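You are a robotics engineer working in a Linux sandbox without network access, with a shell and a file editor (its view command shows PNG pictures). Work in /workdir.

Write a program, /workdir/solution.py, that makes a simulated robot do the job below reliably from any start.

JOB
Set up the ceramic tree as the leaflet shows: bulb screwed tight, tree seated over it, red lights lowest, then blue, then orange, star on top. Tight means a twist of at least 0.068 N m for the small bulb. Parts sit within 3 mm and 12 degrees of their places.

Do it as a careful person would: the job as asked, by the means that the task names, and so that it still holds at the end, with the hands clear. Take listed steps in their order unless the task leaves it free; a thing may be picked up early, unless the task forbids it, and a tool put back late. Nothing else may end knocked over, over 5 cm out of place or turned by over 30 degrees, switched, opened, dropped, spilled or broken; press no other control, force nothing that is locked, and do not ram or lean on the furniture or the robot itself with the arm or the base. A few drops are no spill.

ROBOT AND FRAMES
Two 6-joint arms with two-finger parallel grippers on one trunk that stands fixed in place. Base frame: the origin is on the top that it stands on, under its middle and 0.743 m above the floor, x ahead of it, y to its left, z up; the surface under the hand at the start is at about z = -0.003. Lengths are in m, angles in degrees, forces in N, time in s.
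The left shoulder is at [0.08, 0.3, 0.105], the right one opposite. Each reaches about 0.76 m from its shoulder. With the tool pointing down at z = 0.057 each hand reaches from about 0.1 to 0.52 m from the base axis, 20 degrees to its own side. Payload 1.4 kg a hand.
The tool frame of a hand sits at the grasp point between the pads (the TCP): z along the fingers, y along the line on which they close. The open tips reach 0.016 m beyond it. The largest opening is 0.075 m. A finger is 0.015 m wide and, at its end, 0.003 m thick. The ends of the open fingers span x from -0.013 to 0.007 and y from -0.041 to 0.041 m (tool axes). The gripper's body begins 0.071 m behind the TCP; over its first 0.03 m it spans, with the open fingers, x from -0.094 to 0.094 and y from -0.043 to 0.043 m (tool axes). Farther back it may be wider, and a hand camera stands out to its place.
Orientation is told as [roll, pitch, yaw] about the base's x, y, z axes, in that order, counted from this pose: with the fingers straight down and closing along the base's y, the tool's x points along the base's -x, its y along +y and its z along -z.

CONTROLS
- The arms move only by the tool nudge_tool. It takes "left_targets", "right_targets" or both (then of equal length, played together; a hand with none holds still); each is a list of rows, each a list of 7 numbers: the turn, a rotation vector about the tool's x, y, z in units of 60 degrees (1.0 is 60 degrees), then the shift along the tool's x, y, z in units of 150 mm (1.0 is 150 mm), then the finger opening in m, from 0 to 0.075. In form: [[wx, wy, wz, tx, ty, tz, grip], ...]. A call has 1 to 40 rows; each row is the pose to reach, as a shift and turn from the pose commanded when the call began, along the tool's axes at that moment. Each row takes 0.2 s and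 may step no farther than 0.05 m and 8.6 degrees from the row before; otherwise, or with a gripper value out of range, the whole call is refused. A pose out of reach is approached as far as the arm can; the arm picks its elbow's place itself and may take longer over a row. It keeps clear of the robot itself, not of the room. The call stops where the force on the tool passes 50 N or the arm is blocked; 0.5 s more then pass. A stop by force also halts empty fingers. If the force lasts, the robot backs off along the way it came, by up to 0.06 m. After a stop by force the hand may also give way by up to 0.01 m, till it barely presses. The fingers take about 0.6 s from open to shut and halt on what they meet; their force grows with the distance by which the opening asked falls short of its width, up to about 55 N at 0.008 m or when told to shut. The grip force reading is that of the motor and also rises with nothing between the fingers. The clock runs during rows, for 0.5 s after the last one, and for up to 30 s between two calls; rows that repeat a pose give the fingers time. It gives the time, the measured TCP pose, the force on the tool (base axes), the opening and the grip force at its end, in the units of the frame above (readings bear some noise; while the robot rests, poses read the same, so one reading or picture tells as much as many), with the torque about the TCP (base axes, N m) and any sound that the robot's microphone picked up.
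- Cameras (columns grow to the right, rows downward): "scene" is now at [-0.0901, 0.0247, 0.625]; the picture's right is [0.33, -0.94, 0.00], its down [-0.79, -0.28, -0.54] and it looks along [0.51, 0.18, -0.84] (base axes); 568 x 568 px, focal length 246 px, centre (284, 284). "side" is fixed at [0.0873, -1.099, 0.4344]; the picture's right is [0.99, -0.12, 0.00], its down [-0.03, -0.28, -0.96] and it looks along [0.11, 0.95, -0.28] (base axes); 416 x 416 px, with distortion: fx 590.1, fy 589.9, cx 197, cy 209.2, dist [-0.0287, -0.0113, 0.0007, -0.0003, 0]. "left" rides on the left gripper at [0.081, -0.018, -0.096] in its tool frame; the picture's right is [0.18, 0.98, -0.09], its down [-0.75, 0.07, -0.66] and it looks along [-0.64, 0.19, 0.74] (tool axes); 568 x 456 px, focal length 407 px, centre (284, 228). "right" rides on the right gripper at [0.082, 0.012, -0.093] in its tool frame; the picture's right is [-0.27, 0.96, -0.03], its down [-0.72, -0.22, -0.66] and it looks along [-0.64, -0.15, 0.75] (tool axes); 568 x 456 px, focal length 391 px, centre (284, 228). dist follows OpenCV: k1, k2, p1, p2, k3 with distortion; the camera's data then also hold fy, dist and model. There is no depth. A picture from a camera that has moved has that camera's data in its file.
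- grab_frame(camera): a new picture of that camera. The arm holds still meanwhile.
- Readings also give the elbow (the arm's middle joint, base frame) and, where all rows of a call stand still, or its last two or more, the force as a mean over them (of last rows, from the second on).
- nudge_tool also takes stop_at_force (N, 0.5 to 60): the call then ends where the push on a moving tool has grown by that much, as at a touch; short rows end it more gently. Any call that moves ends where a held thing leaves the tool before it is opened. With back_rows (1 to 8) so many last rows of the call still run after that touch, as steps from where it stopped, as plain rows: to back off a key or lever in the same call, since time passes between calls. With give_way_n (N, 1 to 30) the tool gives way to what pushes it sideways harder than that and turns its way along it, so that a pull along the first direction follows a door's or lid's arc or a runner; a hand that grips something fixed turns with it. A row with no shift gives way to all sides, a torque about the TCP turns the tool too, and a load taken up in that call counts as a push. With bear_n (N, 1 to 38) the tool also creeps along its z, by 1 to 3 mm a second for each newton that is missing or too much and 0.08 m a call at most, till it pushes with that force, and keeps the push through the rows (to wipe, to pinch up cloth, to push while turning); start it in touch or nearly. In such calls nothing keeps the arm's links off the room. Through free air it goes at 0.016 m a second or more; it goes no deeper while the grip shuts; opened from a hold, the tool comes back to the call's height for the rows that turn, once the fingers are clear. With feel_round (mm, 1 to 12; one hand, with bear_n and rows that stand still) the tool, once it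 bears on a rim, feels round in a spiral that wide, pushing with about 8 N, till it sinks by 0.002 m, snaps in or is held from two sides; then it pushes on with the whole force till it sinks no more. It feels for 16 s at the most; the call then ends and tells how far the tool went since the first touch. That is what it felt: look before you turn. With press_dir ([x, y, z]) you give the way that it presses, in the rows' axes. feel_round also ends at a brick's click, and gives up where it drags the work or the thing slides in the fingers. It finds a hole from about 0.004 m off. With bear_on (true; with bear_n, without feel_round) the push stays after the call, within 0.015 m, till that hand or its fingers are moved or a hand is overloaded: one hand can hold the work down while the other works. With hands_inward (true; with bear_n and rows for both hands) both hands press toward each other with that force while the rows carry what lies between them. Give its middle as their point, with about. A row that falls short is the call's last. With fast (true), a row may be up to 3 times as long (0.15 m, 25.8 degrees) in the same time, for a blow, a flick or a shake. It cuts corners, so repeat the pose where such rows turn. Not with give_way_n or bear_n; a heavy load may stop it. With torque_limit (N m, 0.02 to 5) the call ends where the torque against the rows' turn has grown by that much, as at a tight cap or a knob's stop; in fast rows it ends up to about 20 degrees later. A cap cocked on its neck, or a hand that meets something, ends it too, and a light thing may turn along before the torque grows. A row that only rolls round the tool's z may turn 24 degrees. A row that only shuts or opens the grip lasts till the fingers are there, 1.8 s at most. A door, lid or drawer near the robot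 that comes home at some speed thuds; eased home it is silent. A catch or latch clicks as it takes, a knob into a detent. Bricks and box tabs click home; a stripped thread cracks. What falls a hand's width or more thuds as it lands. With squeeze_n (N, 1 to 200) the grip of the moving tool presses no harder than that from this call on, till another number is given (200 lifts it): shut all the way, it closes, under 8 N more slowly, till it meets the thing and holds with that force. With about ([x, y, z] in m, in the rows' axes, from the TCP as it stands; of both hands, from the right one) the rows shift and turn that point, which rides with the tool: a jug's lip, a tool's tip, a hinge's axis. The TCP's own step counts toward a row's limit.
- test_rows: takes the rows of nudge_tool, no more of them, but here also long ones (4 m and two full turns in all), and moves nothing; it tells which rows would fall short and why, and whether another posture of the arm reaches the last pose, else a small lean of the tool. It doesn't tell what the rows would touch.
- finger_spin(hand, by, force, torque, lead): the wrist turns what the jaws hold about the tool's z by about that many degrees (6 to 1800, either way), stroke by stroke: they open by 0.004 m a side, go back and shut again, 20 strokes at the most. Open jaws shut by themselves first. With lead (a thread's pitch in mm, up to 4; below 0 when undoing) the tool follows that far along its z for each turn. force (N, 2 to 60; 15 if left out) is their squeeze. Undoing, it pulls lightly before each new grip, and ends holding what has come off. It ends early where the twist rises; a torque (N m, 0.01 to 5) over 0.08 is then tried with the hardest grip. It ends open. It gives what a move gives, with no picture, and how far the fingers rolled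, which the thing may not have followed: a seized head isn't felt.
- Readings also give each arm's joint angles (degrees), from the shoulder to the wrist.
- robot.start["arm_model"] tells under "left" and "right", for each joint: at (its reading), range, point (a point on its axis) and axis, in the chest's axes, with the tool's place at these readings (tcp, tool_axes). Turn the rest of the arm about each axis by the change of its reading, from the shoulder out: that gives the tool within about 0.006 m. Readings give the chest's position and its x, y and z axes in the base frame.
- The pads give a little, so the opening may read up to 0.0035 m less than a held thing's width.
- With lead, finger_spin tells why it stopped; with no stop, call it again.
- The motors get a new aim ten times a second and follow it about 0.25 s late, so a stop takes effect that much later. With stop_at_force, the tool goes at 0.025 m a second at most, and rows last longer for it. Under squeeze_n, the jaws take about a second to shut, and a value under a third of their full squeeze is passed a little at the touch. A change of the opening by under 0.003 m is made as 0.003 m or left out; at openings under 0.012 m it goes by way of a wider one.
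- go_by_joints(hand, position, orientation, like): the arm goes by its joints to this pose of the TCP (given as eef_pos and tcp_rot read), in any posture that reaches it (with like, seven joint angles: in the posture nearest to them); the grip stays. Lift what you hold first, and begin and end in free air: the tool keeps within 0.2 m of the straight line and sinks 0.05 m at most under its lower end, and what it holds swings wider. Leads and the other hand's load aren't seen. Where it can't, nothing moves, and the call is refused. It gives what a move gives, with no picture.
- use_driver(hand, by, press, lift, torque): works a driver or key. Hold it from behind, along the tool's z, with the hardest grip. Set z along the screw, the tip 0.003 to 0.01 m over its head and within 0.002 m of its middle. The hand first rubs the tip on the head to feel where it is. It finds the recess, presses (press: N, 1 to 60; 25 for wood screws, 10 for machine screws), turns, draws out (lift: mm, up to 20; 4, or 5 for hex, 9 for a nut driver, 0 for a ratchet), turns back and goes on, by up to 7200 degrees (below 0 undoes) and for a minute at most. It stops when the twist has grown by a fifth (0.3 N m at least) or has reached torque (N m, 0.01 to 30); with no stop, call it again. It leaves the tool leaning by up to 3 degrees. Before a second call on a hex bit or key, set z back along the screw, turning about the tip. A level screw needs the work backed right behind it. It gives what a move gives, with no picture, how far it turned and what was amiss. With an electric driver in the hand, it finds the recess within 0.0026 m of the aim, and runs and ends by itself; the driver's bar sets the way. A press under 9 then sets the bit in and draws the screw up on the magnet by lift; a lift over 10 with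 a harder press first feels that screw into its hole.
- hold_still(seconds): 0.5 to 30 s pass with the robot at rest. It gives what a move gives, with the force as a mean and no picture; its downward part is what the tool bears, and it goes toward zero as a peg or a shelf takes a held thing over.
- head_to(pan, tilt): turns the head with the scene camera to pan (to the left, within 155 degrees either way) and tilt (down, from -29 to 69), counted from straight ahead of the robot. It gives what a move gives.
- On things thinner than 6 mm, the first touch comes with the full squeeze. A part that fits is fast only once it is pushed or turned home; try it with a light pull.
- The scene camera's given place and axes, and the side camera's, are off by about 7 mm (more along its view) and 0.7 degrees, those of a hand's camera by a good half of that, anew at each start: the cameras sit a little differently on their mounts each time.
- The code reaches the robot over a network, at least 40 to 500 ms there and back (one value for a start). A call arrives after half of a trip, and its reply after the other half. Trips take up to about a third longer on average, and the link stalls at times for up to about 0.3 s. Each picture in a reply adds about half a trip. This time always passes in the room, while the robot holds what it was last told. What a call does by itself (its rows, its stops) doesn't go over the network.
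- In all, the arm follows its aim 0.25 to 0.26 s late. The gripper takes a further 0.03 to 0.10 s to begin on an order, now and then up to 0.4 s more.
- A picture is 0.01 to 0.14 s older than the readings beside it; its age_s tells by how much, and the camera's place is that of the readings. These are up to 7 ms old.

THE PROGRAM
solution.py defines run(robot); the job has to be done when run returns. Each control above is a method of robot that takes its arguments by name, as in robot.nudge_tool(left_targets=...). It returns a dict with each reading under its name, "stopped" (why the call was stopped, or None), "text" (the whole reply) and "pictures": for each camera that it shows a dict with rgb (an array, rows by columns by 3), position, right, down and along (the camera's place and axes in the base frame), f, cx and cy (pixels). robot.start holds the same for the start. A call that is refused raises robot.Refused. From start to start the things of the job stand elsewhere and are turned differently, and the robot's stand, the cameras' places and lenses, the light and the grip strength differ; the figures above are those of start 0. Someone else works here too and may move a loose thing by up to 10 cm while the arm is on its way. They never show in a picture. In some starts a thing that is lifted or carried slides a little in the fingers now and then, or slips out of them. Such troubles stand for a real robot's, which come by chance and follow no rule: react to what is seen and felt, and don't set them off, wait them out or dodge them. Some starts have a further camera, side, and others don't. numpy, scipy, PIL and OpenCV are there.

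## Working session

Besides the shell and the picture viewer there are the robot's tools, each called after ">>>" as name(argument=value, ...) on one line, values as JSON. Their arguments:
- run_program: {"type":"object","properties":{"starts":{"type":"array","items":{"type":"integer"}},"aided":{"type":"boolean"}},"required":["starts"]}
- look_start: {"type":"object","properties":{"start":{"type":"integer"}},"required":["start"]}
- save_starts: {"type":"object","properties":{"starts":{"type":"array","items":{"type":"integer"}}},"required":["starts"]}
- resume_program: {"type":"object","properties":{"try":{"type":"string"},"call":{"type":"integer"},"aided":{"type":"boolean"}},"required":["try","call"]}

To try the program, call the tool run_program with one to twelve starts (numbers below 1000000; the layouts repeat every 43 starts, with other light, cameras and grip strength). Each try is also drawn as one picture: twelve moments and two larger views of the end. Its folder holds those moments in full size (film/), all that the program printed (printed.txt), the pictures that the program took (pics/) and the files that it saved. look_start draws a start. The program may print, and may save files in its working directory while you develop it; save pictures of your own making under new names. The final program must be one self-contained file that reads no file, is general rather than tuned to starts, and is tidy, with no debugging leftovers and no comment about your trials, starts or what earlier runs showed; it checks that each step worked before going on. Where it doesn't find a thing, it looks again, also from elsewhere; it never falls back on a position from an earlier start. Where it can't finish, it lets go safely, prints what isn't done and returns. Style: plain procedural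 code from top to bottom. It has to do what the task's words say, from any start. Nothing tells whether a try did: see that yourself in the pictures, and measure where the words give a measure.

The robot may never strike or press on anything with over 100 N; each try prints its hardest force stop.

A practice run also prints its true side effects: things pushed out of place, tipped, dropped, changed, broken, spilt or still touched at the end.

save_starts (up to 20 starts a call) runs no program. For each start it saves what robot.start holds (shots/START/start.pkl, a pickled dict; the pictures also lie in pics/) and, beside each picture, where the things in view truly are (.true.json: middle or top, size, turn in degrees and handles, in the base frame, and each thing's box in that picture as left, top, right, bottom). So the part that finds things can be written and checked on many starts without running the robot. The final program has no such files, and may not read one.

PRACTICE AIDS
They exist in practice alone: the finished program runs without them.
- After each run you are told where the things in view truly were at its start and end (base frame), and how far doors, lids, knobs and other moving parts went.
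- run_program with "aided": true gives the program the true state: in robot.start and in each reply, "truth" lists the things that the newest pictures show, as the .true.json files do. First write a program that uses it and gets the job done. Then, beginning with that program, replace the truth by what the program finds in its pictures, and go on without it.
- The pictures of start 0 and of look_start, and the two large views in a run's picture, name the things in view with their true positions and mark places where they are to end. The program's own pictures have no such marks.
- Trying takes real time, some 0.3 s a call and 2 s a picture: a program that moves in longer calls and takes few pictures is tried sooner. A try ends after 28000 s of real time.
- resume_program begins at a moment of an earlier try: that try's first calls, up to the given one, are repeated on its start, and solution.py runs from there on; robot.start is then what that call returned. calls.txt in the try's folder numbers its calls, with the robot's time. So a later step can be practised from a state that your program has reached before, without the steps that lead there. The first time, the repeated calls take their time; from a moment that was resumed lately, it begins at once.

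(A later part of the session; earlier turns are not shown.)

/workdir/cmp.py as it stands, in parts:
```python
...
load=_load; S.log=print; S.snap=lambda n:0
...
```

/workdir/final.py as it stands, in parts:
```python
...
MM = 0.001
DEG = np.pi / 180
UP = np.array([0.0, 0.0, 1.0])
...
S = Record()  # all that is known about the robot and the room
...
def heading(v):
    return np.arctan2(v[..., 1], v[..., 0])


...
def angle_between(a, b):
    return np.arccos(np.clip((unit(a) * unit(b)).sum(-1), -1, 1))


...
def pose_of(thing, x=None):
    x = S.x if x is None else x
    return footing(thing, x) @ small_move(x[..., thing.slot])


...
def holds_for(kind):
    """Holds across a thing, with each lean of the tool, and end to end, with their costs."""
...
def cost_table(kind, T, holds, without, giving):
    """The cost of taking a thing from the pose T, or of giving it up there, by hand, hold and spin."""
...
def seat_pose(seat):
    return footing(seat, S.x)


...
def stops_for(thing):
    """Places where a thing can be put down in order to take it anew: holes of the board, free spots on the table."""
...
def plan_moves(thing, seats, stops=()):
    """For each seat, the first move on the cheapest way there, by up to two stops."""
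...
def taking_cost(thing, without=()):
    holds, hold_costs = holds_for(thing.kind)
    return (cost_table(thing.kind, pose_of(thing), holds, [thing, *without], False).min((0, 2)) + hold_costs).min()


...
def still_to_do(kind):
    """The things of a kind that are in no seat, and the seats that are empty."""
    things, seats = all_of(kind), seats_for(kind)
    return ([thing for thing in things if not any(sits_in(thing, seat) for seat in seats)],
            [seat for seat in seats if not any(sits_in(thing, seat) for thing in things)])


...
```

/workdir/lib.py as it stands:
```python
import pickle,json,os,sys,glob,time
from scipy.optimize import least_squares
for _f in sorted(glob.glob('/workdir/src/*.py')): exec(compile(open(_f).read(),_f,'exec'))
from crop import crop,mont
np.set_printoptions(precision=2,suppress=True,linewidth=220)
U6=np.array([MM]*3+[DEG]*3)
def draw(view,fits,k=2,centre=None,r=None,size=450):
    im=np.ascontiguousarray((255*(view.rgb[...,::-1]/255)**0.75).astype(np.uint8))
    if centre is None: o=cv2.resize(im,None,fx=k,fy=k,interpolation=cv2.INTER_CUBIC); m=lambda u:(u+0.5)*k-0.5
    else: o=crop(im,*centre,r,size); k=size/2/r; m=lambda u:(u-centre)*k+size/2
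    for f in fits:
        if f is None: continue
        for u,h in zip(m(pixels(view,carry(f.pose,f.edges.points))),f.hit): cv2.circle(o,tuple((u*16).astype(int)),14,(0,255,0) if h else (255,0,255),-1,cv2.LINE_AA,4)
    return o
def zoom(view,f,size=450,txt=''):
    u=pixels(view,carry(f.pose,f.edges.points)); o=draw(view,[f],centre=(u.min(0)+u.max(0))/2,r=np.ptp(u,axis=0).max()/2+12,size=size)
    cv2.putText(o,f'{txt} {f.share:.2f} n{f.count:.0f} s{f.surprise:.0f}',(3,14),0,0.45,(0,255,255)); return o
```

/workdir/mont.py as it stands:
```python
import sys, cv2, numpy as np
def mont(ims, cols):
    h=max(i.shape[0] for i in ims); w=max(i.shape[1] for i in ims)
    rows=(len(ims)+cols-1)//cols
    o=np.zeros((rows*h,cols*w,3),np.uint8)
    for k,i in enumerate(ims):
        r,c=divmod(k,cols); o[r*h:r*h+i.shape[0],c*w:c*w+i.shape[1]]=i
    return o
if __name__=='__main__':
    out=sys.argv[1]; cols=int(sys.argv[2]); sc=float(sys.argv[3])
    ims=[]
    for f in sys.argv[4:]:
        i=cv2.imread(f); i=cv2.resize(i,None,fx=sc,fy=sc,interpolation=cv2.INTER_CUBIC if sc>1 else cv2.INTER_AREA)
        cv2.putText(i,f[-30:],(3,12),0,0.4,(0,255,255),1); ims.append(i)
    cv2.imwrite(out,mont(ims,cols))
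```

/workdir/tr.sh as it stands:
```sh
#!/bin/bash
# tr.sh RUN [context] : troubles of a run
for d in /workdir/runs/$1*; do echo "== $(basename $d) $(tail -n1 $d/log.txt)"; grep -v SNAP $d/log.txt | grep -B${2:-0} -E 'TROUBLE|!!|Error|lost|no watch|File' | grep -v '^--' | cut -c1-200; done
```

```bash
cd /workdir && cat src/l_skills.py
```

```text
# ---------------------------------------------------------------- taking and putting

def glide(hand, goal, free=True, pace=0.2):
    """Takes the tool slowly along a straight line."""
    now = tool_at(hand)
    move = move_size(inv(now) @ goal)
    shares = np.linspace(0, 1, int(length(move[:3]) / 0.012) + 2)[1:, None]
    way = joints_for(hand, now @ small_move(shares * move))
    if (joint_room(hand, way) < -1.5 * DEG).any():
        raise Trouble("the %s hand can't reach" % hand)
    if not follow(hand, list(way), free=free, pace=pace):
        raise Trouble("the %s hand was stopped" % hand)


def standoff(hand, T):
    """A roomy pose near T, with a free straight line between the two."""
    arm = S.arm[hand]
    ways = unit(np.r_[[UP, UP / 2 - T[:3, 2]], lathe([(0.7, 1), (1, 0.3)], count=8)])
    poses = shift(*(ways[:, None] * np.array([0, 0.008, 0.016, 0.027, 0.04])[:, None]).T) @ T
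    q = joints_for(hand, poses)
    gap = clearance(hand, np.nan_to_num(q).reshape(-1, 6), all_solids(hand), max(arm.opening, arm.grip), load_of(hand))
    gap = np.where(joint_room(hand, q) > 2 * DEG, gap.reshape(q.shape[:2]), -1)
    worth = np.minimum(gap, 0.022) - 0.03 * length((poses - T)[..., :3, 3]) - 0.03 * length((poses - T)[..., :2, 3])
    worth[1:][np.minimum.accumulate(gap[1:]) < min(gap[0, 0] - 0.0005, 0.006)] = -2
    return poses[np.unravel_index(worth.argmax(), worth.shape)]


def views_of(hand, thing):
    """Looks with a hand, and with the other one if that is watching; tells what each made of the thing."""
    return [look(eye, thing).shown[thing] for eye in (OTHER[hand], hand) if eye == hand or S.arm[eye].busy]


def confirm(hand, thing):
    """Looks, and makes sure that the pictures don't speak against the thing being where it should be."""
    if thing.on == hand and not is_holding(hand, thing):
        raise Trouble("the %s has left the fingers" % thing.kind)
    verdicts = views_of(hand, thing)
    if False in verdicts and True not in verdicts:
        raise Trouble("the %s is not seen where it was" % thing.kind)


def is_holding(hand, thing):
    return S.arm[hand].width > width_of(thing.kind, hold_on(thing)) - 0.0065


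def roomy(hand, thing, T, least):
    """The widest opening that leaves the fingers as much room outside as inside, at and above the pose T."""
    spare, gaps = np.arange(least, 0.024, 0.003), []
    openings = np.minimum(width_of(thing.kind, inv(pose_of(thing)) @ T) + spare, 0.075)
    solids = things_solids([thing]) + room_solids(hand) + [box(shift(0, 0, table_height() - 1), (2, 2, 1))]
    for opening in openings:
        balls = hand_balls(hand, opening)
        at = carry(shift(0, 0, np.array([0, 0.011, 0.022])) @ T, balls[:, :3]).reshape(-1, 3)
        gaps.append([(distance_to(solid, at) - np.tile(balls[:, 3], 3)).min() for solid in solids])
    return openings[(gaps >= np.minimum(np.array(gaps[0]) - 0.0007, spare[:, None] / 2)).all(1).cumprod().sum() - 1]


SQUEEZE = {"tree": 45, "bulb": 14}


def take(hand, thing, hold):
    """Goes down round a thing, with its eye on it, and grips it."""
    kind, width = thing.kind, width_of(thing.kind, hold)
    planned, pads = pose_of(thing) @ hold, (0, 0, 0.011)

    def goal(lift):
        off = miss_of(planned, pose_of(thing) @ hold, pads)
        if length(off[:3]) > 0.012 or angle_between(pose_of(thing)[:3, 2], (planned @ inv(hold))[:3, 2]) > 12 * DEG:
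            raise Trouble("the %s has moved" % kind)
        return shift(*off[:3] + UP * lift) @ planned

    thing.taken_from = pose_of(thing)
    set_grip(hand, roomy(hand, thing, planned, TO_TAKE))
    travel(hand, joints_for(hand, standoff(hand, goal(0.022))))
    confirm(hand, thing)
    glide(hand, goal(0.022))
    confirm(hand, thing)
    for lift, within in [(0.008, (1.5, 1.5, 2.5)), (0, (1.3, 1.3, 1))]:
        edge_to(hand, goal(lift), pads, within, 2.5, 3)
        confirm(hand, thing)
    edge_to(hand, goal(0), pads, (1.6, 1.6, 1.2), 3, 2)
    S.log("take", kind, thing.number, "miss", miss_of(tool_at(hand), goal(0), pads) / U6)  # DEV
    if length(miss_of(tool_at(hand), goal(0), pads)[:3]) > 0.0045:
        raise Trouble("the fingers don't get round the %s" % kind)
    set_grip(hand, 0, squeeze_n=SQUEEZE.get(kind, 20))
    S.log("  width", S.arm[hand].width / MM, width / MM, "force", S.reply[hand + "_gripper_force"])  # DEV
    if not -0.0065 < S.arm[hand].width - width < 0.003:
        set_grip(hand, width + TO_TAKE)
        raise Trouble("the fingers did not get hold of the %s" % kind)
    pinch(hand, thing)
    if kind == "tree":
        S.arm[hand].weight, start = 5.0, tool_at(hand)
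        for lift in (0.018, 0.03):
            glide(hand, shift(0, 0, lift) @ start)
    lift_off(hand, LIFT[kind] - 0.03 * (kind == "tree"))
    confirm(hand, thing)


def pinch(hand, thing):
    """Notes that a thing now rides on a hand, squarely between the pads."""
    jog(thing.on)
    ride_on(thing, hand)
    pads = inv(thing.anchor) @ shift(0, 0, 0.011)
    unsettle(thing, doubt_of(np.array([0.5, 2, 0.5]), np.array([3, 2, 3]), scaled(pads, 1 / size())))
    x = with_changes()
    T = inv(tool_at(hand, x=x)) @ pose_of(thing, x)
    if abs(pads[2, 1]) < 0.7:
        assume_zero(np.c_[point_of(T, (0, 0, pads[2, 3]))[:, 1], T[:, 1, 2]], [0.25 * MM, 1.2 * DEG])
        ride_on(thing, hand)
    S.arm[hand].opening = width_of(thing.kind, pads)


def jog(thing, amount=40):
    """Notes that a big thing, and what it stands on, may have been pushed a little."""
    if thing in S.things:
        unsettle(thing, amount * wobble(thing))
        jog(thing.on, amount)


def lift_off(hand, height):
    """Straight up, then away to where there is room."""
    for share in (1, 0.6, 0.3):
        if joint_room(hand, joints_for(hand, shift(0, 0, share * height) @ tool_at(hand))) > -DEG:
            glide(hand, shift(0, 0, share * height) @ tool_at(hand), False, 0.12)
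            break
    glide(hand, standoff(hand, tool_at(hand)))


def unload(hand):
    """Stops bearing a weight, or pressing down."""
    arm = S.arm[hand]
    if arm.weight:
        arm.weight = 0.0
        send(hand, [arm.joints], pace=0.15)


def let_go(hand, thing, carrier):
    unload(hand)
    ride_on(thing, carrier)
    set_grip(hand, roomy(hand, thing, tool_at(hand), TO_LET_GO))


def post_watch(hand, goals, points, target):
    """Brings the other hand's camera to where it sees some points while this hand works at the goals."""
    arm, other, big = S.arm[hand], OTHER[hand], target.kind == "tree"
    arm.busy = [arm.joints] + list(joints_for(hand, np.array(goals)))
    own_view = ((goals[-1] @ mount_of(hand))[:3, 3], np.full(len(points), not big))
    try:
        go_and_look(points, (0.16, 0.38), [own_view], target, steep=(10, 50), gap=0.018)
        S.arm[other].busy = [S.arm[other].joints]
    except Trouble:
        S.log("no watch", traceback.format_exc().split(":")[-1].strip())  # DEV
        park(other)
    finally:
        arm.busy = []


# Where a hole is tried for, in mm toward the camera and across.
SIDESTEPS = [(0, 0), (0, 0), (2.5, 0), (-2.5, 0), (5, 0), (-5, 0), (0, 2.5), (0, -2.5)]


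def bring(hand, thing, place, steps):
    """Brings a held thing over its place and down by steps (height, allowed miss sideways), looking at each.

    Where it lands on the rim, it tries again a little to the side."""
    kind = thing.kind
    costs = cost_table(kind, seat_pose(place), hold_on(thing)[None], [thing], True)[list(SIDE).index(hand), 0]
    if not np.isfinite(costs.min()):
        raise Trouble("the %s can't be put there as it is held" % kind)
    spin = spins_for(kind, seat_pose(place), True)[costs.argmin()]
    lead = (0, 0, 0) if seat_pose(place)[2, 2] > 0.5 else (0, 0, MIDDLE[kind] * MM * size())
    unwatched = place.on is not None

    def goal(lift, aside=0):
        return shift(*UP * lift + aside) @ seat_pose(place) @ spin @ hold_on(thing)

    def check():
        confirm(hand, thing)
        if place.on and place.on.misses > 1:
            raise Trouble("the %s is not seen where it was" % place.on.kind)

    def has_slid():
        return length(S.x[thing.slot[:3]]) > 0.0017

    def goes_in(aside):
        force = np.inf
        for k, (lift, within) in enumerate(steps):
            allowed = np.array([within, within, max(1.5, lift / 15)])
            for attempts_left in range(2 if k else 4, -1, -1):
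                edge_to(hand, goal(lift * MM, aside), point_of(inv(hold_on(thing)), lead), allowed, 2.5, 3, force)
                check()
                miss = miss_of(tool_at(hand), goal(lift * MM, aside), point_of(inv(hold_on(thing)), lead))[:3] / MM
                S.log("  bring", kind, lift, miss, "slip", S.x[thing.slot] / U6, np.array(S.reply[hand + "_force"]), S.arm[hand].weight or "")  # DEV
                presses = pressure(hand) > force
                guided = k >= len(steps) - 2 and length(miss[:2]) < (2.5 if presses else 5)  # held by its place
                if length((miss / allowed)[2 * guided:]) < (1.4 if attempts_left else 2.2):
                    break
                held_up = k and (attempts_left < 2 or presses) and miss[2] < -1.5 * allowed[2]
                if held_up or not attempts_left:
                    return guided and kind not in STEPS and lift - miss[2] < 5.5  # a stem that is half in slides home
            force = min(force, max(pressure(hand) + 2, 3.4))
        return True

    travel(hand, joints_for(hand, standoff(hand, goal(LIFT[kind]))))
    to_camera = (goal(0) @ mount_of(hand) - seat_pose(place))[:3, 3]
    unsure = kind == "tree" or angle_between(to_camera, UP) > 48 * DEG or thing.tries
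    for tried, (x, y) in enumerate(SIDESTEPS if place.on and kind != "tree" else SIDESTEPS[:2]):
        check()
        glide(hand, goal(LIFT[kind]))
        check()
        if unwatched and (unsure or tried or has_slid()):
            points = lathe([(61, -20), (70, 25)], count=8) if kind == "tree" else lathe([(4, 13), (4, 23)], count=4)
            post_watch(hand, [goal(0), goal(0.015)], carry(seat_pose(place), points * MM * size()), thing)
            unwatched = False
        if goes_in(point_of(turn(2, heading(to_camera)), (x * MM, y * MM, 0))):
            return spin
        S.log("RIM", tried)  # DEV
        glide(hand, shift(0, 0, (goal(LIFT[kind]) - tool_at(hand))[2, 3]) @ tool_at(hand), False, 0.12)
    thing.missed += [(hand, hold_on(thing))] * (kind != "tree")
    raise Trouble("the %s does not go into its place" % kind)


STEPS = {"tree": [(60, 3), (35, 3), (13, 1.2), (5, 1.5), (0, 2)], "bulb": [(10, 1), (4, 1.5), (0, 2)]}


def put(hand, thing, place):
    """Puts a held thing in its place, and checks that it stays there."""
    kind = thing.kind
    steps = STEPS.get(kind, [(15, 0.8), (8, 1.3), (1.5, 1.6)]) if place.on else [(8, 3), (1.5 * (kind != "tree"), 4)]
    spin = bring(hand, thing, place, steps)
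    if kind in STEPS and place.on:
        glide(hand, shift(0, 0, -0.003) @ tool_at(hand), False)
    let_go(hand, thing, place.on)
    jog(place.on)
    if kind == "tree":
        doubt = doubt_of(1.5, np.array([0.7, 0.7, 3]))
    else:
        doubt = doubt_of(np.array([0.5, 0.5, 1.5]), 4) if place.on else doubt_of(2, 5, middle_of(thing))
    set_pose(thing, place.on, place.anchor @ spin, doubt)
    thing.checked = not place.name
    views_of(hand, thing)
    lift_off(hand, 0.022)
    confirm(hand, thing)
    S.arm[OTHER[hand]].busy = []
    S.log("put", kind, move_size(inv(seat_pose(place) @ spin) @ pose_of(thing)) / U6)  # DEV


def put_aside(hand, thing):
    """Sets a held thing down on the table, without relying on how exactly it sits in the fingers."""
    spots, load, S.at_work = free_spots(thing), load_of(hand), (hand, thing)
    if not len(spots):
        raise Trouble("there is no room for the %s on the table" % thing.kind)
    if thing.kind == "tree":
        low = hold_on(thing)
    else:
        low = shift(0, 0, max((load[:, 2] + load[:, 3]).max(), 0.024)) @ turn(1, np.pi)
    tools = shift(*(spots + UP * table_height()).T)[:, None] @ turn(2, np.arange(0, 360, 20) * DEG) @ low
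    cost = work_cost(hand, tools, S.arm[hand].opening + TO_TAKE, 0.03, [thing], spots[:1])
    cost += 8 * length(spots - thing.taken_from[:3, 3])[:, None]
    cost += 40 * np.maximum(0.18 - length(spots - pose_of(the("base"))[:3, 3]), 0)[:, None]
    T = tools[np.unravel_index(cost.argmin(), cost.shape)]
    S.log("put aside", thing.kind, T[:3, 3] / MM, cost.min())  # DEV
    travel(hand, joints_for(hand, shift(0, 0, 0.03) @ T))
    glide(hand, T, False, 0.12)
    let_go(hand, thing, None)
    lift_off(hand, 0.04)
    S.at_work = None


def push(thing, hand, T, way):
    """Pushes a thing with the shut fingers to where it is easier to take."""
    S.at_work, planned = (hand, thing), spot_on(thing, (0, 0, MIDDLE[thing.kind]))
    S.log("push", thing.kind, thing.number, hand, way / MM)  # DEV

    def goal(lift):
        return shift(*np.clip(spot_on(thing, (0, 0, MIDDLE[thing.kind])) - planned, -0.008, 0.008) + UP * lift) @ T

    set_grip(hand, 0.003)
    travel(hand, joints_for(hand, standoff(hand, goal(0.022))))
    confirm(hand, thing)
    glide(hand, goal(0.022))
    for lift in (0.008, 0):
        confirm(hand, thing)
        edge_to(hand, goal(lift), FINGERTIP, (1.5, 1.5, 1), 2.5, 3)
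    start = goal(0)
    thing.misses = MISSES
    for end in (way, way - 0.005 * unit(way)):
        glide(hand, shift(*end) @ start, False, 0.06)
    lift_off(hand, 0.03)
    S.at_work = None
    lose(thing)


def carry_out(move):
    hand, thing, S.inspected = move.hand, move.thing, False
    S.log("move", thing.kind, thing.number, hand, move.to.name, "cost", move.cost, "lean", round(wrap(np.arctan2(-move.hold[2, 0], move.hold[2, 2]) - np.pi) / DEG))  # DEV
    S.at_work = hand, thing
    if thing.on != hand:
        thing.failed.append((hand, pose_of(thing) @ move.hold))  # until it is done
        take(hand, thing, move.hold)
    put(hand, thing, move.to)
    S.at_work, thing.failed = None, thing.failed[:-1]


# ---------------------------------------------------------------- screwing the bulb in

TIGHT = 0.068  # N m
HOME, PITCH = 29.3, 2.8  # the height of the bulb's foot on the base when it is home, and its thread's pitch (mm)


def bulb_height():
    return (inv(pose_of(the("base"))) @ pose_of(the("bulb")))[2, 3] / MM / size()


def over_bulb(yaw, lift=0.0):
    """Tool poses that grip the bulb from above, on the socket's axis."""
    x, y, z = spot_on(the("base"), (0, 0, np.clip(bulb_height(), HOME, 37) + MIDDLE["bulb"]))
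    return shift(x, y, z + 0.008 + lift) @ turn(2, yaw) @ turn(1, np.pi)


def best_swing():
    """The hand, and the falling yaws of its tool, for the longest free stroke round the bulb."""
    yaws, best = np.arange(360, -150, -7.5) * DEG, (0, None, None)
    for hand in SIDE:
        cost = work_cost(hand, over_bulb(yaws), 0.038, 0.025, [the("bulb")], marks_of(the("base")))
        cost += S.random.uniform(0, the("bulb").tries)
        for first, count in itertools.product(range(48), range(5, 22)):
            worth = count / (2 + cost[first:first + count].max())
            if worth > best[0]:
                best = worth, hand, yaws[first:first + count]
    if not best[0]:
        raise Trouble("no hand has room to turn the bulb")
    return best[1:]


def twist_on(hand, count):
    """The mean twist of the last reading and of some new ones."""
    replies = [S.reply] + [note(S.robot.hold_still(seconds=0.5)) for _ in range(count)]
    return np.mean([reply[hand + "_ft_torque"][2] for reply in replies])


def screw_in():
    """Turns the bulb stroke by stroke with a light grip that slips on it, then harder, till the twist is enough.

    The hand presses down meanwhile, so that the base stays where it is."""
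    bulb, base = the("bulb"), the("base")
    hand, yaws = best_swing()
    S.at_work = hand, bulb
    opening = 2 * GIRTH["bulb"] * MM * size() + 0.013

    def swing(angles, press=0.0):
        S.arm[hand].weight = -press
        if not follow(hand, list(joints_for(hand, over_bulb(angles, -0.002 * bool(press)))), free=not press, still=2):
            raise Trouble("the hand was stopped while it turned")

    def release():
        unload(hand)
        set_grip(hand, opening)

    set_grip(hand, opening)
    travel(hand, joints_for(hand, standoff(hand, over_bulb(yaws[0], 0.025))))
    confirm(hand, bulb)
    glide(hand, over_bulb(yaws[0], 0.025))
    confirm(hand, bulb)
    glide(hand, over_bulb(yaws[0]))
    swing(yaws[:4])
    idle = twist_on(hand, 8)  # what the wrist's own friction shows as
    swing(yaws[3::-1])
    squeeze, turned, hard = 6.0, 0.0, False
    for _ in range(40):
        confirm(hand, bulb)
        to_go = (bulb_height() - HOME) / PITCH * 360
        stroke = yaws[:5 if hard else int(np.clip(to_go + 40, 60, 150) / 7.5) + 1]
        edge_to(hand, over_bulb(yaws[0]), (0, 0, 0.008), (1, 1, 2), 2, 3)
        set_grip(hand, 0, squeeze_n=squeeze)
        wanted = TIGHT + (0.045 if hard else 0.07)  # with a margin for the readings' noise
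        for piece in np.split(stroke, range(2, len(stroke)) if to_go < 400 else []):
            swing(piece, min(0.7 * squeeze, 15))
            if twist_on(hand, 0) - idle > wanted + 0.02:  # going on would only drag the base round
                break
        stroke = stroke[stroke >= piece[-1]]
        twist = twist_on(hand, 2) - idle  # read at once, as it fades when the pads creep
        enough = twist > wanted
        S.log("   ", np.array(S.reply[hand + "_force"]), miss_of(tool_at(hand), over_bulb(stroke[-1]), (0, 0, 0)) / U6)  # DEV
        release()
        jog(base, 400)
        unsettle(bulb, doubt_of(np.array([0.2, 0.2, 1]), 1))
        confirm(hand, bulb)
        turned += stroke[0] - stroke[-1]
        S.log("stroke", round(turned / DEG), "squeeze", squeeze, "twist", twist, "idle", idle, "height", bulb_height())  # DEV
        if enough and bulb_height() < HOME + 2:
            S.tight = True
            break
        if enough:  # it binds before it is down: back out and start the thread anew
            set_grip(hand, 0, squeeze_n=squeeze + 8)
            swing(stroke[::-1], 5.0)
            release()
        else:
            swing(stroke[::-1])
        hard = twist > 0.04
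        squeeze = min(1.4 * max(squeeze, 8), 28) if hard else 6 + 4 * (to_go < 250) + 3 * (turned > 1200 * DEG)
    if not S.tight:
        raise Trouble("the bulb does not get tight")
    base.sure = False  # it may have turned with the bulb
    lift_off(hand, 0.03)
    S.at_work = None
```

```bash
cd /workdir && cat why2.py; cat rp.py | head -40; ls runs/030_start110/snap* | head -20 | tr '\n' ' '; grep -h 'found \(red\|orange\)' runs/02[5-9]*/log.txt runs/030*/log.txt | wc -l; for d in runs/02[5-9]_* runs/030_*; do echo "$(basename $d): $(grep -h 'found \(red\|orange\)' $d/log.txt | awk '{print $7}' | sort -n | uniq | tr '\n' ' ' | cut -c1-110)"; done
```

```text
from cmp import *
import collections
load(sorted(glob.glob(f'runs/{sys.argv[1]}/snap*'))[-1]); kind=sys.argv[2]
t=still_to_do(kind)[0][0]
print('tilt',angle_between(pose_of(t)[:3,2],UP)/DEG,'foot',pose_of(t)[:3,3]/MM,'in board',point_of(inv(pose_of(the('board'))),pose_of(t)[:3,3])/MM/size())
holds,hc=holds_for(kind); tools=(pose_of(t)@spins_for(kind,False)@holds[:,None]); op=width_of(kind,holds[0])+TO_TAKE
for h in SIDE:
    q=joints_for(h,shift(0,0,np.array([0,.5,1])*LIFT[kind])[:,None]@tools.reshape(-1,4,4)); ok=np.flatnonzero(joint_room(h,q).min(0)>2.5*DEG)
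    rows=[]
    g0=clearance(h,q[0,ok],[],op,tip_slack=.007)/MM
    c,r=robot_balls(h,q[0,ok],op); tab=((c[...,2]-table_height()-r).min(1))/MM
    gt={x.kind+str(x.number):clearance(h,q[0,ok],solids_of(x),op,tip_slack=.007)/MM for x in S.things if x is not t}
    gr=clearance(h,q[1,ok],room_solids(h),op,tip_slack=.007)/MM
    G=np.min(list(gt.values())+[gr],0)
    for k in np.argsort(-G)[:12]:
        i,j=divmod(ok[k],24); print(h,'spot',i//27,'lean',(i%27)*10-130,'spin',j*15,'self/table %.1f table %.1f room %.1f'%(g0[k],tab[k],gr[k]),{n:round(float(g[k]),1) for n,g in gt.items() if g[k]<g0[k]-.01 and g[k]<5},(q[0,ok[k]]/DEG).round())
# replay a recorded try through the current code (replies in order, whatever was asked)
from cmp import *
def raw(d):
    if os.path.exists(f'runs/{d}/rec.pkl'): return pickle.load(open(f'runs/{d}/rec.pkl','rb'))
    f=open(f'runs/{d}/rec.bin','rb'); L=[]
    try:
        while 1: L.append(pickle.load(f))
    except (EOFError,pickle.UnpicklingError): return L[0],L[1:]
def records(d):
    st,L=raw(d)
    for n,k,o in L:
        if isinstance(o,dict):
            for p in (o.get('pictures') or {}).values(): p['rgb']=cv2.imdecode(p['rgb'],1)
    return st,L
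def pics(d): return [next(iter(o['pictures'].values())) for n,k,o in records(d)[1] if isinstance(o,dict) and o.get('pictures')]
def gam(p): return np.ascontiguousarray((255*(p['rgb'][...,::-1]/255)**0.75).astype(np.uint8))
class Done(Exception): pass
class Replay:
    class Refused(Exception): pass
    def __init__(s,d,skip=0): s.start,s.L=records(d); s.i=skip
    def __getattr__(s,n):
        def f(**k):
            if s.i>=len(s.L): raise Done()
            if n!='grab_frame' and s.L[s.i][0]=='grab_frame': return s.last
            while n=='grab_frame' and s.L[s.i][0]!=n:
                s.last=note(s.L[s.i][2]); s.i+=1
                if s.i>=len(s.L): raise Done()
            o=s.L[s.i][2]; s.i+=1
            if isinstance(o,str): raise s.Refused(o)
            if n!='grab_frame': s.last=o
            return o
        return f
def walk(d,skip=0):
    """yields the hand before each picture, with the joints noted"""
    R=Replay(d,skip); S.robot=R; k=0
    while R.i<len(R.L):
        n,a,o=R.L[R.i]
        if n=='grab_frame':
            k+=1; i=R.i; yield k,a['camera']; R.i=i+1
        else:
runs/030_start110/snap_0016.pkl runs/030_start110/snap_0136.pkl runs/030_start110/snap_0279.pkl runs/030_start110/snap_0335.pkl runs/030_start110/snap_0376.pkl runs/030_start110/snap_0412.pkl runs/030_start110/snap_0448.pkl runs/030_start110/snap_0478.pkl runs/030_start110/snap_0492.pkl runs/030_start110/snap_0515.pkl runs/030_start110/snap_0533.pkl runs/030_start110/snap_0551.pkl runs/030_start110/snap_0573.pkl runs/030_start110/snap_0597.pkl runs/030_start110/snap_0616.pkl runs/030_start110/snap_0636.pkl runs/030_start110/snap_0655.pkl runs/030_start110/snap_0675.pkl runs/030_start110/snap_0694.pkl runs/030_start110/snap_0713.pkl 571
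025_start10: 1.5 3.28 4.37 5.13 20 22.2 23.3 
025_start11: 0.0166 4.04 4.54 4.71 5.42 5.92 21.4 21.8 24.3 24.5 
025_start14: 5.31 6.59 7.47 8 8.17 21.1 22.3 24.6 25 
025_start16: 5.09 5.62 6 7.55 21.8 22.1 22.6 22.8 
025_start17: -0.632 2.12 2.46 2.82 3.05 19.6 19.7 20.8 22.9 
025_start2: 5.46 6.38 6.89 7.04 23.3 23.7 24.5 24.7 
025_start23: -2.23 -2.18 -2.17 -1.31 15.3 15.4 17.3 18.6 
025_start4: -0.193 0.794 1.01 1.12 14.8 16.1 18.4 18.5 
025_start6: 9.01 9.16 9.52 9.81 23.6 25 25.3 25.5 
025_start7: 3.75 5.06 5.1 6.6 17.4 20.2 21.2 21.3 
026_start0: 5.49 6.4 6.49 7.24 22.6 24 24.6 25.3 
026_start17: 1.16 1.99 2.14 2.48 20 20.2 21 23 
026_start18: 5.55 6.55 6.71 6.8 21.8 22.2 24.4 25.9 
026_start19: 3.26 3.48 3.52 5.22 17 18.8 19.1 19.3 
026_start20: 0.41 1.82 1.95 2.36 20.6 21.8 22 22.8 
026_start25: 0.558 0.699 0.885 0.991 18.4 21.4 21.8 22 
026_start26: 3.15 3.2 3.49 3.59 24.3 25.2 26.4 26.6 
026_start27: 0.606 0.614 0.718 6.69 18.5 20.6 21.5 21.6 
026_start29: 2.26 5.27 5.29 5.49 5.63 20.6 21.1 23.2 24.2 
026_start3: -3.6 -3.27 -2.9 -0.008 16.2 17.5 18.8 19.1 
027_start44: 2.38 2.44 2.61 3.1 20.4 21.6 21.7 22.7 
027_start45: 2.19 3.12 3.3 4.61 20.2 22.1 22.4 23.4 
027_start47: 0.557 0.6 0.74 0.799 17.2 18.3 19.6 20.5 
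027_start48: 3.66 4.18 4.31 5.79 19.8 20.7 20.8 21.6 
027_start51: 9.92 10 11.6 11.8 26 26.1 26.3 27 
027_start55: 0.506 1.98 2.42 3.24 20.3 20.4 20.7 
027_start56: 4.31 5.24 5.37 5.71 6.75 23.9 24.3 25.1 25.2 25.3 
027_start58: 6.31 7.51 7.9 8.74 23.9 24.5 24.6 
027_start64: 2.62 2.87 3.03 4.42 18.5 18.8 18.9 20.6 
027_start67: 1.77 2.06 2.44 3.35 5.66 6.36 7.53 19.3 20.1 20.2 21.3 22.9 25.6 28.9 
027_start71: 8.66 9.21 10.5 11 23.8 28.7 28.8 29.4 
028_start100: 4.83 6.85 7.19 7.36 23.6 24 24.8 
028_start102: 2.63 2.85 2.99 3.72 20.1 20.3 20.9 21 
028_start103: 2.64 2.72 3.14 18.9 19.7 20.8 21.6 
028_start104: 4.44 5.04 5.36 5.43 20.4 21.2 22.5 25 
028_start105: -0.793 -0.755 3.83 3.85 3.91 4.45 5.26 5.43 6.99 7.47 7.83 22.1 22.7 23.2 26 
028_start106: 3.14 4.29 5.97 6.02 21.8 22.4 22.6 23.5 
028_start86: 5.08 5.88 6.71 6.88 22.8 23.7 24 
028_start89: 2.85 3.26 4.26 4.88 17.4 17.9 19.6 20.1 
028_start92: -4.87 -3.38 -3.37 1.66 13.1 14.1 14.5 15.3 15.9 16.1 16.4 18 18.4 19 23.2 
028_start93: 1.56 3.1 3.93 4.06 17.2 19.3 20.6 20.9 
028_start96: 6.07 8.92 9.9 11.3 24.7 26.5 28.4 29.5 
028_start97: 6.59 7.88 7.89 8.04 24.2 24.5 26.1 26.2 
029_start109: 1.39 2.12 2.15 3.67 18.5 19.8 21.4 
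029_start110: 9.03 9.28 9.29 9.32 9.6 9.88 10.2 10.3 10.6 11.3 11.7 24.6 26 27 27.3 
029_start111: 0.0153 1.03 1.05 1.45 18.5 18.6 20.5 
029_start112: 7.2 7.89 7.97 8.01 22.2 23.7 24.4 26.7 
029_start113: 4.84 4.91 5.33 5.62 6.7 6.72 7 7.08 7.37 7.55 7.59 7.61 8.23 8.86 20.4 21.2 24.3 24.7 
029_start114: 0.524 0.529 0.747 1.68 16.4 20.2 20.4 
029_start115: 1.94 2.9 3.39 8.49 20.8 21.2 22.4 23.3 
029_start130: 7.81 8.17 8.78 9.49 24.7 24.9 25.9 26.5 
029_start131: -3.27 -2.47 -2.41 -0.691 14.7 17.2 19.2 20.1 
029_start133: 1.01 1.27 1.38 2.36 17.9 18.1 19.1 
029_start141: 1.28 1.42 2.44 3.76 17.3 19.4 19.8 20.3 
029_start142: -2.17 -1.54 -1.42 -1.1 14.5 17.5 20.2 20.5 
030_start109: 2.53 2.58 2.98 4.31 17 19.5 19.9 21.9 
030_start110: 7.48 8.08 8.21 8.48 8.79 8.87 8.88 8.97 8.98 8.99 9.01 9.1 9.11 9.15 9.16 9.19 9.2 9.22 9.25 9.34 9.35 9.36 9.
```

```bash
cd /workdir && python mont.py view/m.png 3 0.8 runs/030_start110/v489.jpg runs/030_start110/v490.jpg runs/030_start110/v503.jpg runs/030_start110/v504.jpg runs/030_start110/v505.jpg runs/030_start110/v506.jpg
```

```text
(no output)
```

View /workdir/view/m.png

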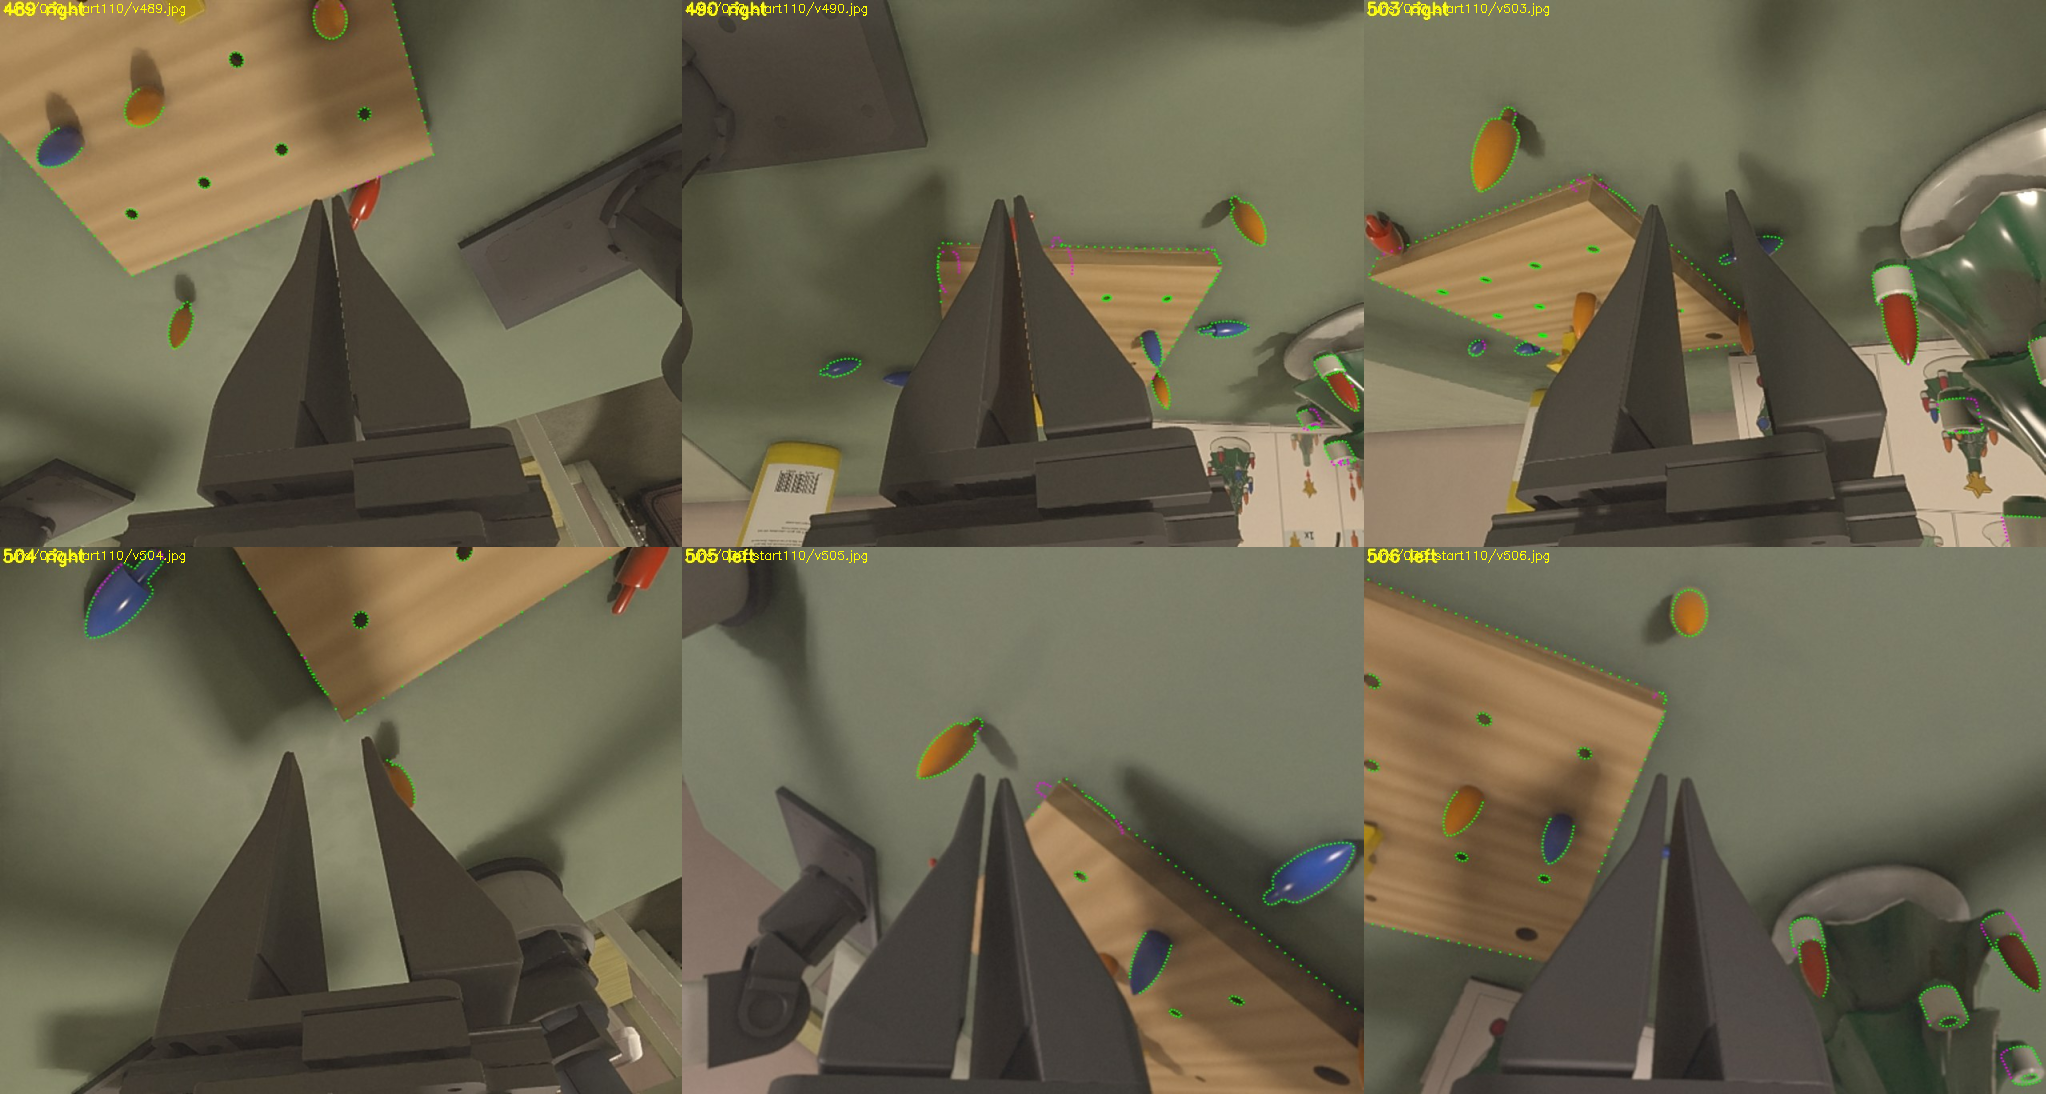

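```bash
cd /workdir && ./tr.sh 029 | cut -c1-170 | head -70; grep -h -E ' (move|push|best push|lost) ' runs/029_start113/log.txt | cut -c1-120 | head -40; cat cmp.py
```

```text
== 029_start109 814 1367s p279   bring orange 8 [-0.4,0.3,-0.3] slip [0.3,0.2,0.0,0.2,-0.4,-0.1] [-0.3,0.3,0.4] 
== 029_start110 730 1359s p219 SNAP next
507 789s p161 lost red 25
529 845s p166 lost red 77
564 937s p175 lost red 89
583 983s p181 lost red 94
607 1044s p187 lost red 99
630 1101s p192 lost red 102
650 1154s p197 lost red 106
668 1199s p202 lost red 109
692 1261s p208 lost red 114
713 1313s p214 lost red 117
730 1359s p219 lost red 121
== 029_start111 750 1296s p272 take orange 78 miss [0.0,-0.4,-0.0,-0.1,0.4,0.1]
== 029_start112 785 1416s p250 move orange 54 left None cost 9.06 lean 110
== 029_start113 672 1410s p199 push red 82 left [41.5,40.5,0.0]
484 877s p149 lost red 59
503 934s p154 lost red 62
528 1004s p161 lost red 66
549 1062s p166 lost red 68
566 1113s p171 lost red 70
586 1168s p176 lost red 72
608 1231s p182 lost red 74
628 1287s p187 lost red 76
649 1348s p192 lost red 78
668 1402s p197 lost red 80
== 029_start114 758 1285s p239   width 13 13.5 force 14.7
119 308s p43 no watch no free way for the left arm
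675 1152s p211 no watch no free way for the left arm
== 029_start115 782 1190s p277   width 11 10.9 force 21.4
== 029_start130 714 1414s p245   width 11.5 12 force 18.3
91 215s p36 TROUBLE the bulb has moved
121 278s p44 TROUBLE the bulb is not seen where it was
== 029_start131 795 1386s p271 move orange 42 right ('orange', 3) cost 1.48 lean -40
269 503s p58 TROUBLE the tree is not seen where it was
277 522s p58 lost tree 1
== 029_start133 765 1270s p255   bring orange 1.5 [1.0,-0.4,0.7] slip [-0.0,-0.1,0.3,-0.2,0.0,0.1] [2.9,-1.7,3.4] 
== 029_start141 726 1246s p249 move orange 60 right None cost 5.67 lean -28
724 1242s p249 TROUBLE the orange can't be put there as it is held
== 029_start142 795 1249s p246 move orange 38 right ('orange', 3) cost 1.2 lean -40
406 635s p95 TROUBLE the tree is not seen where it was
414 653s p95 lost tree 1
67 155s p25 move bulb 50 left ('bulb', 0) cost 0.0587 lean 0
251 465s p57 move red 59 left None cost 1.11 lean 90
280 518s p68 move tree 1 left ('tree', 0) cost 1.2 lean -50
333 591s p90 move red 34 left ('red', 1) cost 1.23 lean -40
374 659s p108 move red 33 left ('red', 0) cost 1.5 lean -40
421 740s p126 move red 52 right ('red', 2) cost 1.83 lean -40
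468 819s p146 best push 0.543
468 819s p146 push red 59 left [-55.6,16.6,0.0]
484 877s p149 lost red 59
488 886s p151 best push 0.859
488 886s p151 push red 62 left [25.7,11.0,0.0]
503 934s p154 lost red 62
513 960s p158 best push 0.855
513 960s p158 push red 66 left [3.9,27.7,0.0]
528 1004s p161 lost red 66
533 1014s p163 best push 0.684
533 1014s p163 push red 68 left [12.4,25.1,0.0]
549 1062s p166 lost red 68
554 1072s p168 best push 0.661
554 1072s p168 push red 70 left [15.7,-23.2,0.0]
566 1113s p171 lost red 70
570 1122s p173 best push 0.605
570 1122s p173 push red 72 left [55.0,-18.5,0.0]
586 1168s p176 lost red 72
593 1184s p179 best push 1
593 1184s p179 push red 74 left [-4.1,57.9,0.0]
608 1231s p182 lost red 74
612 1241s p184 best push 0.747
612 1241s p184 push red 76 left [-9.2,57.3,0.0]
628 1287s p187 lost red 76
633 1299s p189 best push 0.628
633 1299s p189 push red 78 left [56.6,12.6,0.0]
649 1348s p192 lost red 78
653 1356s p194 best push 0.708
653 1356s p194 push red 80 left [-28.0,-50.8,0.0]
668 1402s p197 lost red 80
672 1410s p199 best push 0.707
672 1410s p199 push red 82 left [41.5,40.5,0.0]
# compare the last snapshot of each run with the true start places (rigid alignment)
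from lib import *
exec(open('dev_rec.py').read().split('_take=take_picture')[0])
load=_load; S.log=print; S.snap=lambda n:0
CZ={'star':30.8,'bulb':26.6,'tree':93.5,'base':21.5,'board':7.6}
def truth_of(n):
    tr={}
    for f in glob.glob(f'shots/{n%43}/pics/*.true.json'):
        for t in json.load(open(f))['things']: tr[tuple(t['centre'])]=t
    return list(tr.values())
if __name__=='__main__':
  for d in sorted(glob.glob(f'runs/{sys.argv[1]}*')):
    sn=sorted(glob.glob(d+'/snap*'))
    if not sn: print(d,'no snap'); continue
    _load(sn[0]); tr=truth_of(int(d.split('start')[1])); C=np.array([t['centre'] for t in tr])
    P=np.array([spot_on(t,(0,0,CZ.get(t.kind,19.4))) for t in S.things]); j=length(P[None]-C[:,None]).argmin(1); ok=length(P[j]-C)<0.025
    r=least_squares(lambda v:(carry(small_move(v),P[j[ok]])-C[ok]).ravel()/MM,np.zeros(6),loss='soft_l1'); e=length(carry(small_move(r.x),P[j])-C)/MM
    s=[t['size'][2]/.187 for t in tr if t['name']=='ceramic tree']
    print(d[5:],'missing',missing(),'tilt',r.x[3:5]/DEG,'s',(size()/np.array(s)).round(3),'err',e.round().astype(int).tolist(),'bottles',len(S.bottles))
```

```bash
cd /workdir && cat > why3.py <<'E'
from cmp import *
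import time
np.set_printoptions(linewidth=200,precision=1,suppress=True)
load(f'runs/{sys.argv[1]}/snap_{sys.argv[2]}.pkl'); kind=sys.argv[3]
loose,seats=still_to_do(kind); t=loose[0]
for x in S.things: print(x.kind,x.number,(pose_of(x)[:3,3]/MM).round(),round(angle_between(pose_of(x)[:3,2],UP)/DEG),end=' | ')
print('\nleaflet',S.leaflet[:3,3]/MM)
print('thing',pose_of(t)[:3,3]/MM,'axis',heading(pose_of(t)[:,2])/DEG,'taking',taking_cost(t))
holds,hc=holds_for(kind); leans=np.arange(-130,131,10)
def by_lean(tab): return (tab.min(2)+hc)[:,:135].reshape(2,5,27).min(1)
print('lean ',leans.astype(float))
print('take\n',by_lean(cost_table(kind,pose_of(t),holds,[t],False)))
for s in seats:
    print('seat',s.name,seat_pose(s)[:3,3]/MM); print(by_lean(cost_table(kind,seat_pose(s),holds,[t],True)))
st=stops_for(t)
B=np.array([by_lean(cost_table(kind,seat_pose(s),holds,[t],False)) for s in st if s.on]); 
print('holes',len(B)); print(B.min(0))
B=np.array([by_lean(cost_table(kind,seat_pose(s),holds,[t],False)) for s in st if not s.on]); 
print('table',len(B)); print(B.min(0))
for k in range(3):
    t0=time.time(); m=plan_moves(t,seats[:1],stops_for(t))[0]; print('plan',m.cost,m.hand,m.to.on and m.to.on.kind,time.time()-t0)
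E
ls runs/029_start113/snap* | tr '\n' ' '; python why3.py 030_start110 0478 red; python why3.py 029_start113 0468 red
```

```text
runs/029_start113/snap_0016.pkl runs/029_start113/snap_0098.pkl runs/029_start113/snap_0247.pkl runs/029_start113/snap_0280.pkl runs/029_start113/snap_0333.pkl runs/029_start113/snap_0374.pkl runs/029_start113/snap_0421.pkl runs/029_start113/snap_0468.pkl runs/029_start113/snap_0484.pkl runs/029_start113/snap_0503.pkl runs/029_start113/snap_0528.pkl runs/029_start113/snap_0549.pkl runs/029_start113/snap_0566.pkl runs/029_start113/snap_0586.pkl runs/029_start113/snap_0608.pkl runs/029_start113/snap_0628.pkl runs/029_start113/snap_0649.pkl runs/029_start113/snap_0668.pkl base 0 [340. 126.  -8.] 0 | tree 1 [340. 125.  22.] 0 | board 2 [ 280. -137.   -8.] 0 | star 27 [ 298. -162.   -4.] 1 | red 30 [378. 188.  30.] 1 | blue 31 [291. -24.  -2.] 88 | orange 37 [ 264. -113.   -2.] 3 | red 55 [302.  63.  30.] 1 | red 56 [ 384. -153.   -2.] 90 | blue 57 [ 319. -252.   -2.] 90 | blue 59 [272. -70.  -4.] 1 | red 68 [278. 163.  30.] 0 | blue 69 [ 291. -337.   -2.] 89 | orange 70 [356. -50.  -9.] 1 | orange 91 [161. -27.  -9.] 0 | orange 114 [ 247. -196.   -4.] 1 | bulb 152 [340. 126.  22.] 0 | 
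leaflet [505.8  70.   -6.9]
thing [ 384.5 -153.4   -1.6] axis -10.323190493320304 taking 46.77352126908187
lean  [-130. -120. -110. -100.  -90.  -80.  -70.  -60.  -50.  -40.  -30.  -20.  -10.    0.   10.   20.   30.   40.   50.   60.   70.   80.   90.  100.  110.  120.  130.]
take
 [[ inf  inf  inf  inf  inf  inf  inf  inf  inf  inf  inf  inf  inf  inf  inf  inf  inf  inf  inf  inf  inf  inf  inf  inf  inf  inf  inf]
 [ inf 73.6 50.4 57.9 56.2  inf  inf  inf  inf  inf  inf  inf  inf  inf  inf  inf  inf  inf  inf  inf  inf  inf  inf  inf  inf  inf  inf]]
seat ('red', 3) [402.3  87.4  30.3]
[[ inf  inf  inf  inf  inf  inf  inf  inf  inf  inf  inf  inf  inf  1.6  6.8 24.8  inf 84.9  inf  inf  inf  inf  inf  inf  inf  inf  inf]
 [ inf  inf  inf  inf  inf  inf  inf 28.   1.1 54.4  inf  inf  inf  inf  inf  2.3  2.2  2.9  inf  inf  inf  inf  inf  inf  inf  inf  inf]]
holes 8
[[inf inf inf inf inf inf inf inf 4.9 0.9 0.8 0.7 0.6 0.5 0.8 1.4 2.1 2.4 inf inf inf inf inf inf inf inf inf]
 [inf inf inf inf inf inf inf inf 3.8 0.9 0.8 0.7 0.6 0.5 0.8 1.4 2.1 2.4 inf inf inf inf inf inf inf inf inf]]
table 24
[[ 1.8  0.9  0.8  0.8  0.6  0.7  0.7  1.   inf  inf  inf  inf  inf  inf  inf  inf  inf  inf  2.4  1.   0.8  0.7  0.6  0.8  0.8  1.3  inf]
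 [ 1.1  0.9  0.8  0.8  0.6  0.7  0.7  1.2  inf  inf  inf  inf  inf  inf  inf  inf  inf  inf  1.7  1.5  2.6 41.1  1.3  0.8  4.8  1.3  inf]]
plan 81.91409039766306 right None 8.597405672073364
plan 105.8472058383349 right None 8.509676933288574
plan 81.56860762352748 right None 8.58165168762207
base 0 [379. 107.  -2.] 0 | tree 1 [380. 107.  28.] 0 | board 2 [205. -17.  -2.] 0 | red 33 [408. 176.  36.] 0 | red 34 [311. 135.  37.] 1 | blue 37 [188. 103.   4.] 90 | blue 39 [324.  -3.  -3.] 0 | orange 40 [ 135. -105.    4.] 90 | bulb 50 [379. 107.  28.] 1 | star 51 [238. -85.   2.] 3 | red 52 [351.  38.  37.] 1 | blue 53 [142. -43.   2.] 0 | orange 54 [ 209. -153.    5.] 90 | orange 55 [ 172. -130.   -3.] 0 | orange 56 [170. -76.   2.] 1 | red 59 [354. 257.   5.] 89 | blue 60 [237. 104.   4.] 91 | 
leaflet [480.  -16.7  -2. ]
thing [354.3 257.    4.7] axis -106.67382792135615 taking 0.6715908158943897
lean  [-130. -120. -110. -100.  -90.  -80.  -70.  -60.  -50.  -40.  -30.  -20.  -10.    0.   10.   20.   30.   40.   50.   60.   70.   80.   90.  100.  110.  120.  130.]
take
 [[ 1.7  0.9 37.8 37.7 51.3  inf  inf  inf  inf  inf  inf  inf  inf  inf  inf  inf  inf  inf  inf  inf  inf 52.   2.6  2.2  0.7  1.5  inf]
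 [ inf  inf  inf  inf  inf  inf  inf  inf  inf  inf  inf  inf  inf  inf  inf  inf  inf  inf 89.2 48.8  inf  inf  inf  inf  inf  inf  inf]]
seat ('red', 3) [448.3  79.1  36.8]
[[ inf  inf  inf  inf  inf  inf  inf  inf  inf  inf  inf  inf  inf  inf 25.5 24.8 25.7 32.2  inf  inf  inf  inf  inf  inf  inf  inf  inf]
 [ inf  inf  inf  inf  inf  inf  inf  inf 68.3  inf  inf  inf  inf  inf  inf  inf  inf  inf  inf  inf  inf  inf  inf  inf  inf  inf  inf]]
holes 10
[[inf inf inf inf inf inf inf inf 2.1 0.9 0.8 0.6 0.5 0.4 0.8 1.4 2.  2.3 inf inf inf inf inf inf inf inf inf]
 [inf inf inf inf inf inf inf inf 2.7 0.9 0.8 0.6 0.5 0.4 0.8 1.4 2.  2.6 inf inf inf inf inf inf inf inf inf]]
table 24
[[ 1.   0.9  0.8  0.8  0.6  0.7  0.7  1.   inf  inf  inf  inf  inf  inf  inf  inf  inf  inf  1.6  1.   0.8  0.7  0.6  0.7  0.8  1.2  inf]
 [ 1.   0.9  4.8  0.8  0.6  0.7 17.2  inf  inf  inf  inf  inf  inf  inf  inf  inf  inf  inf  1.6  1.   0.8 29.8  0.6  0.7  1.9 39.7  inf]]
plan inf left tree 10.230804204940796
plan inf left tree 9.944550037384033
plan inf left tree 9.96924901008606
```

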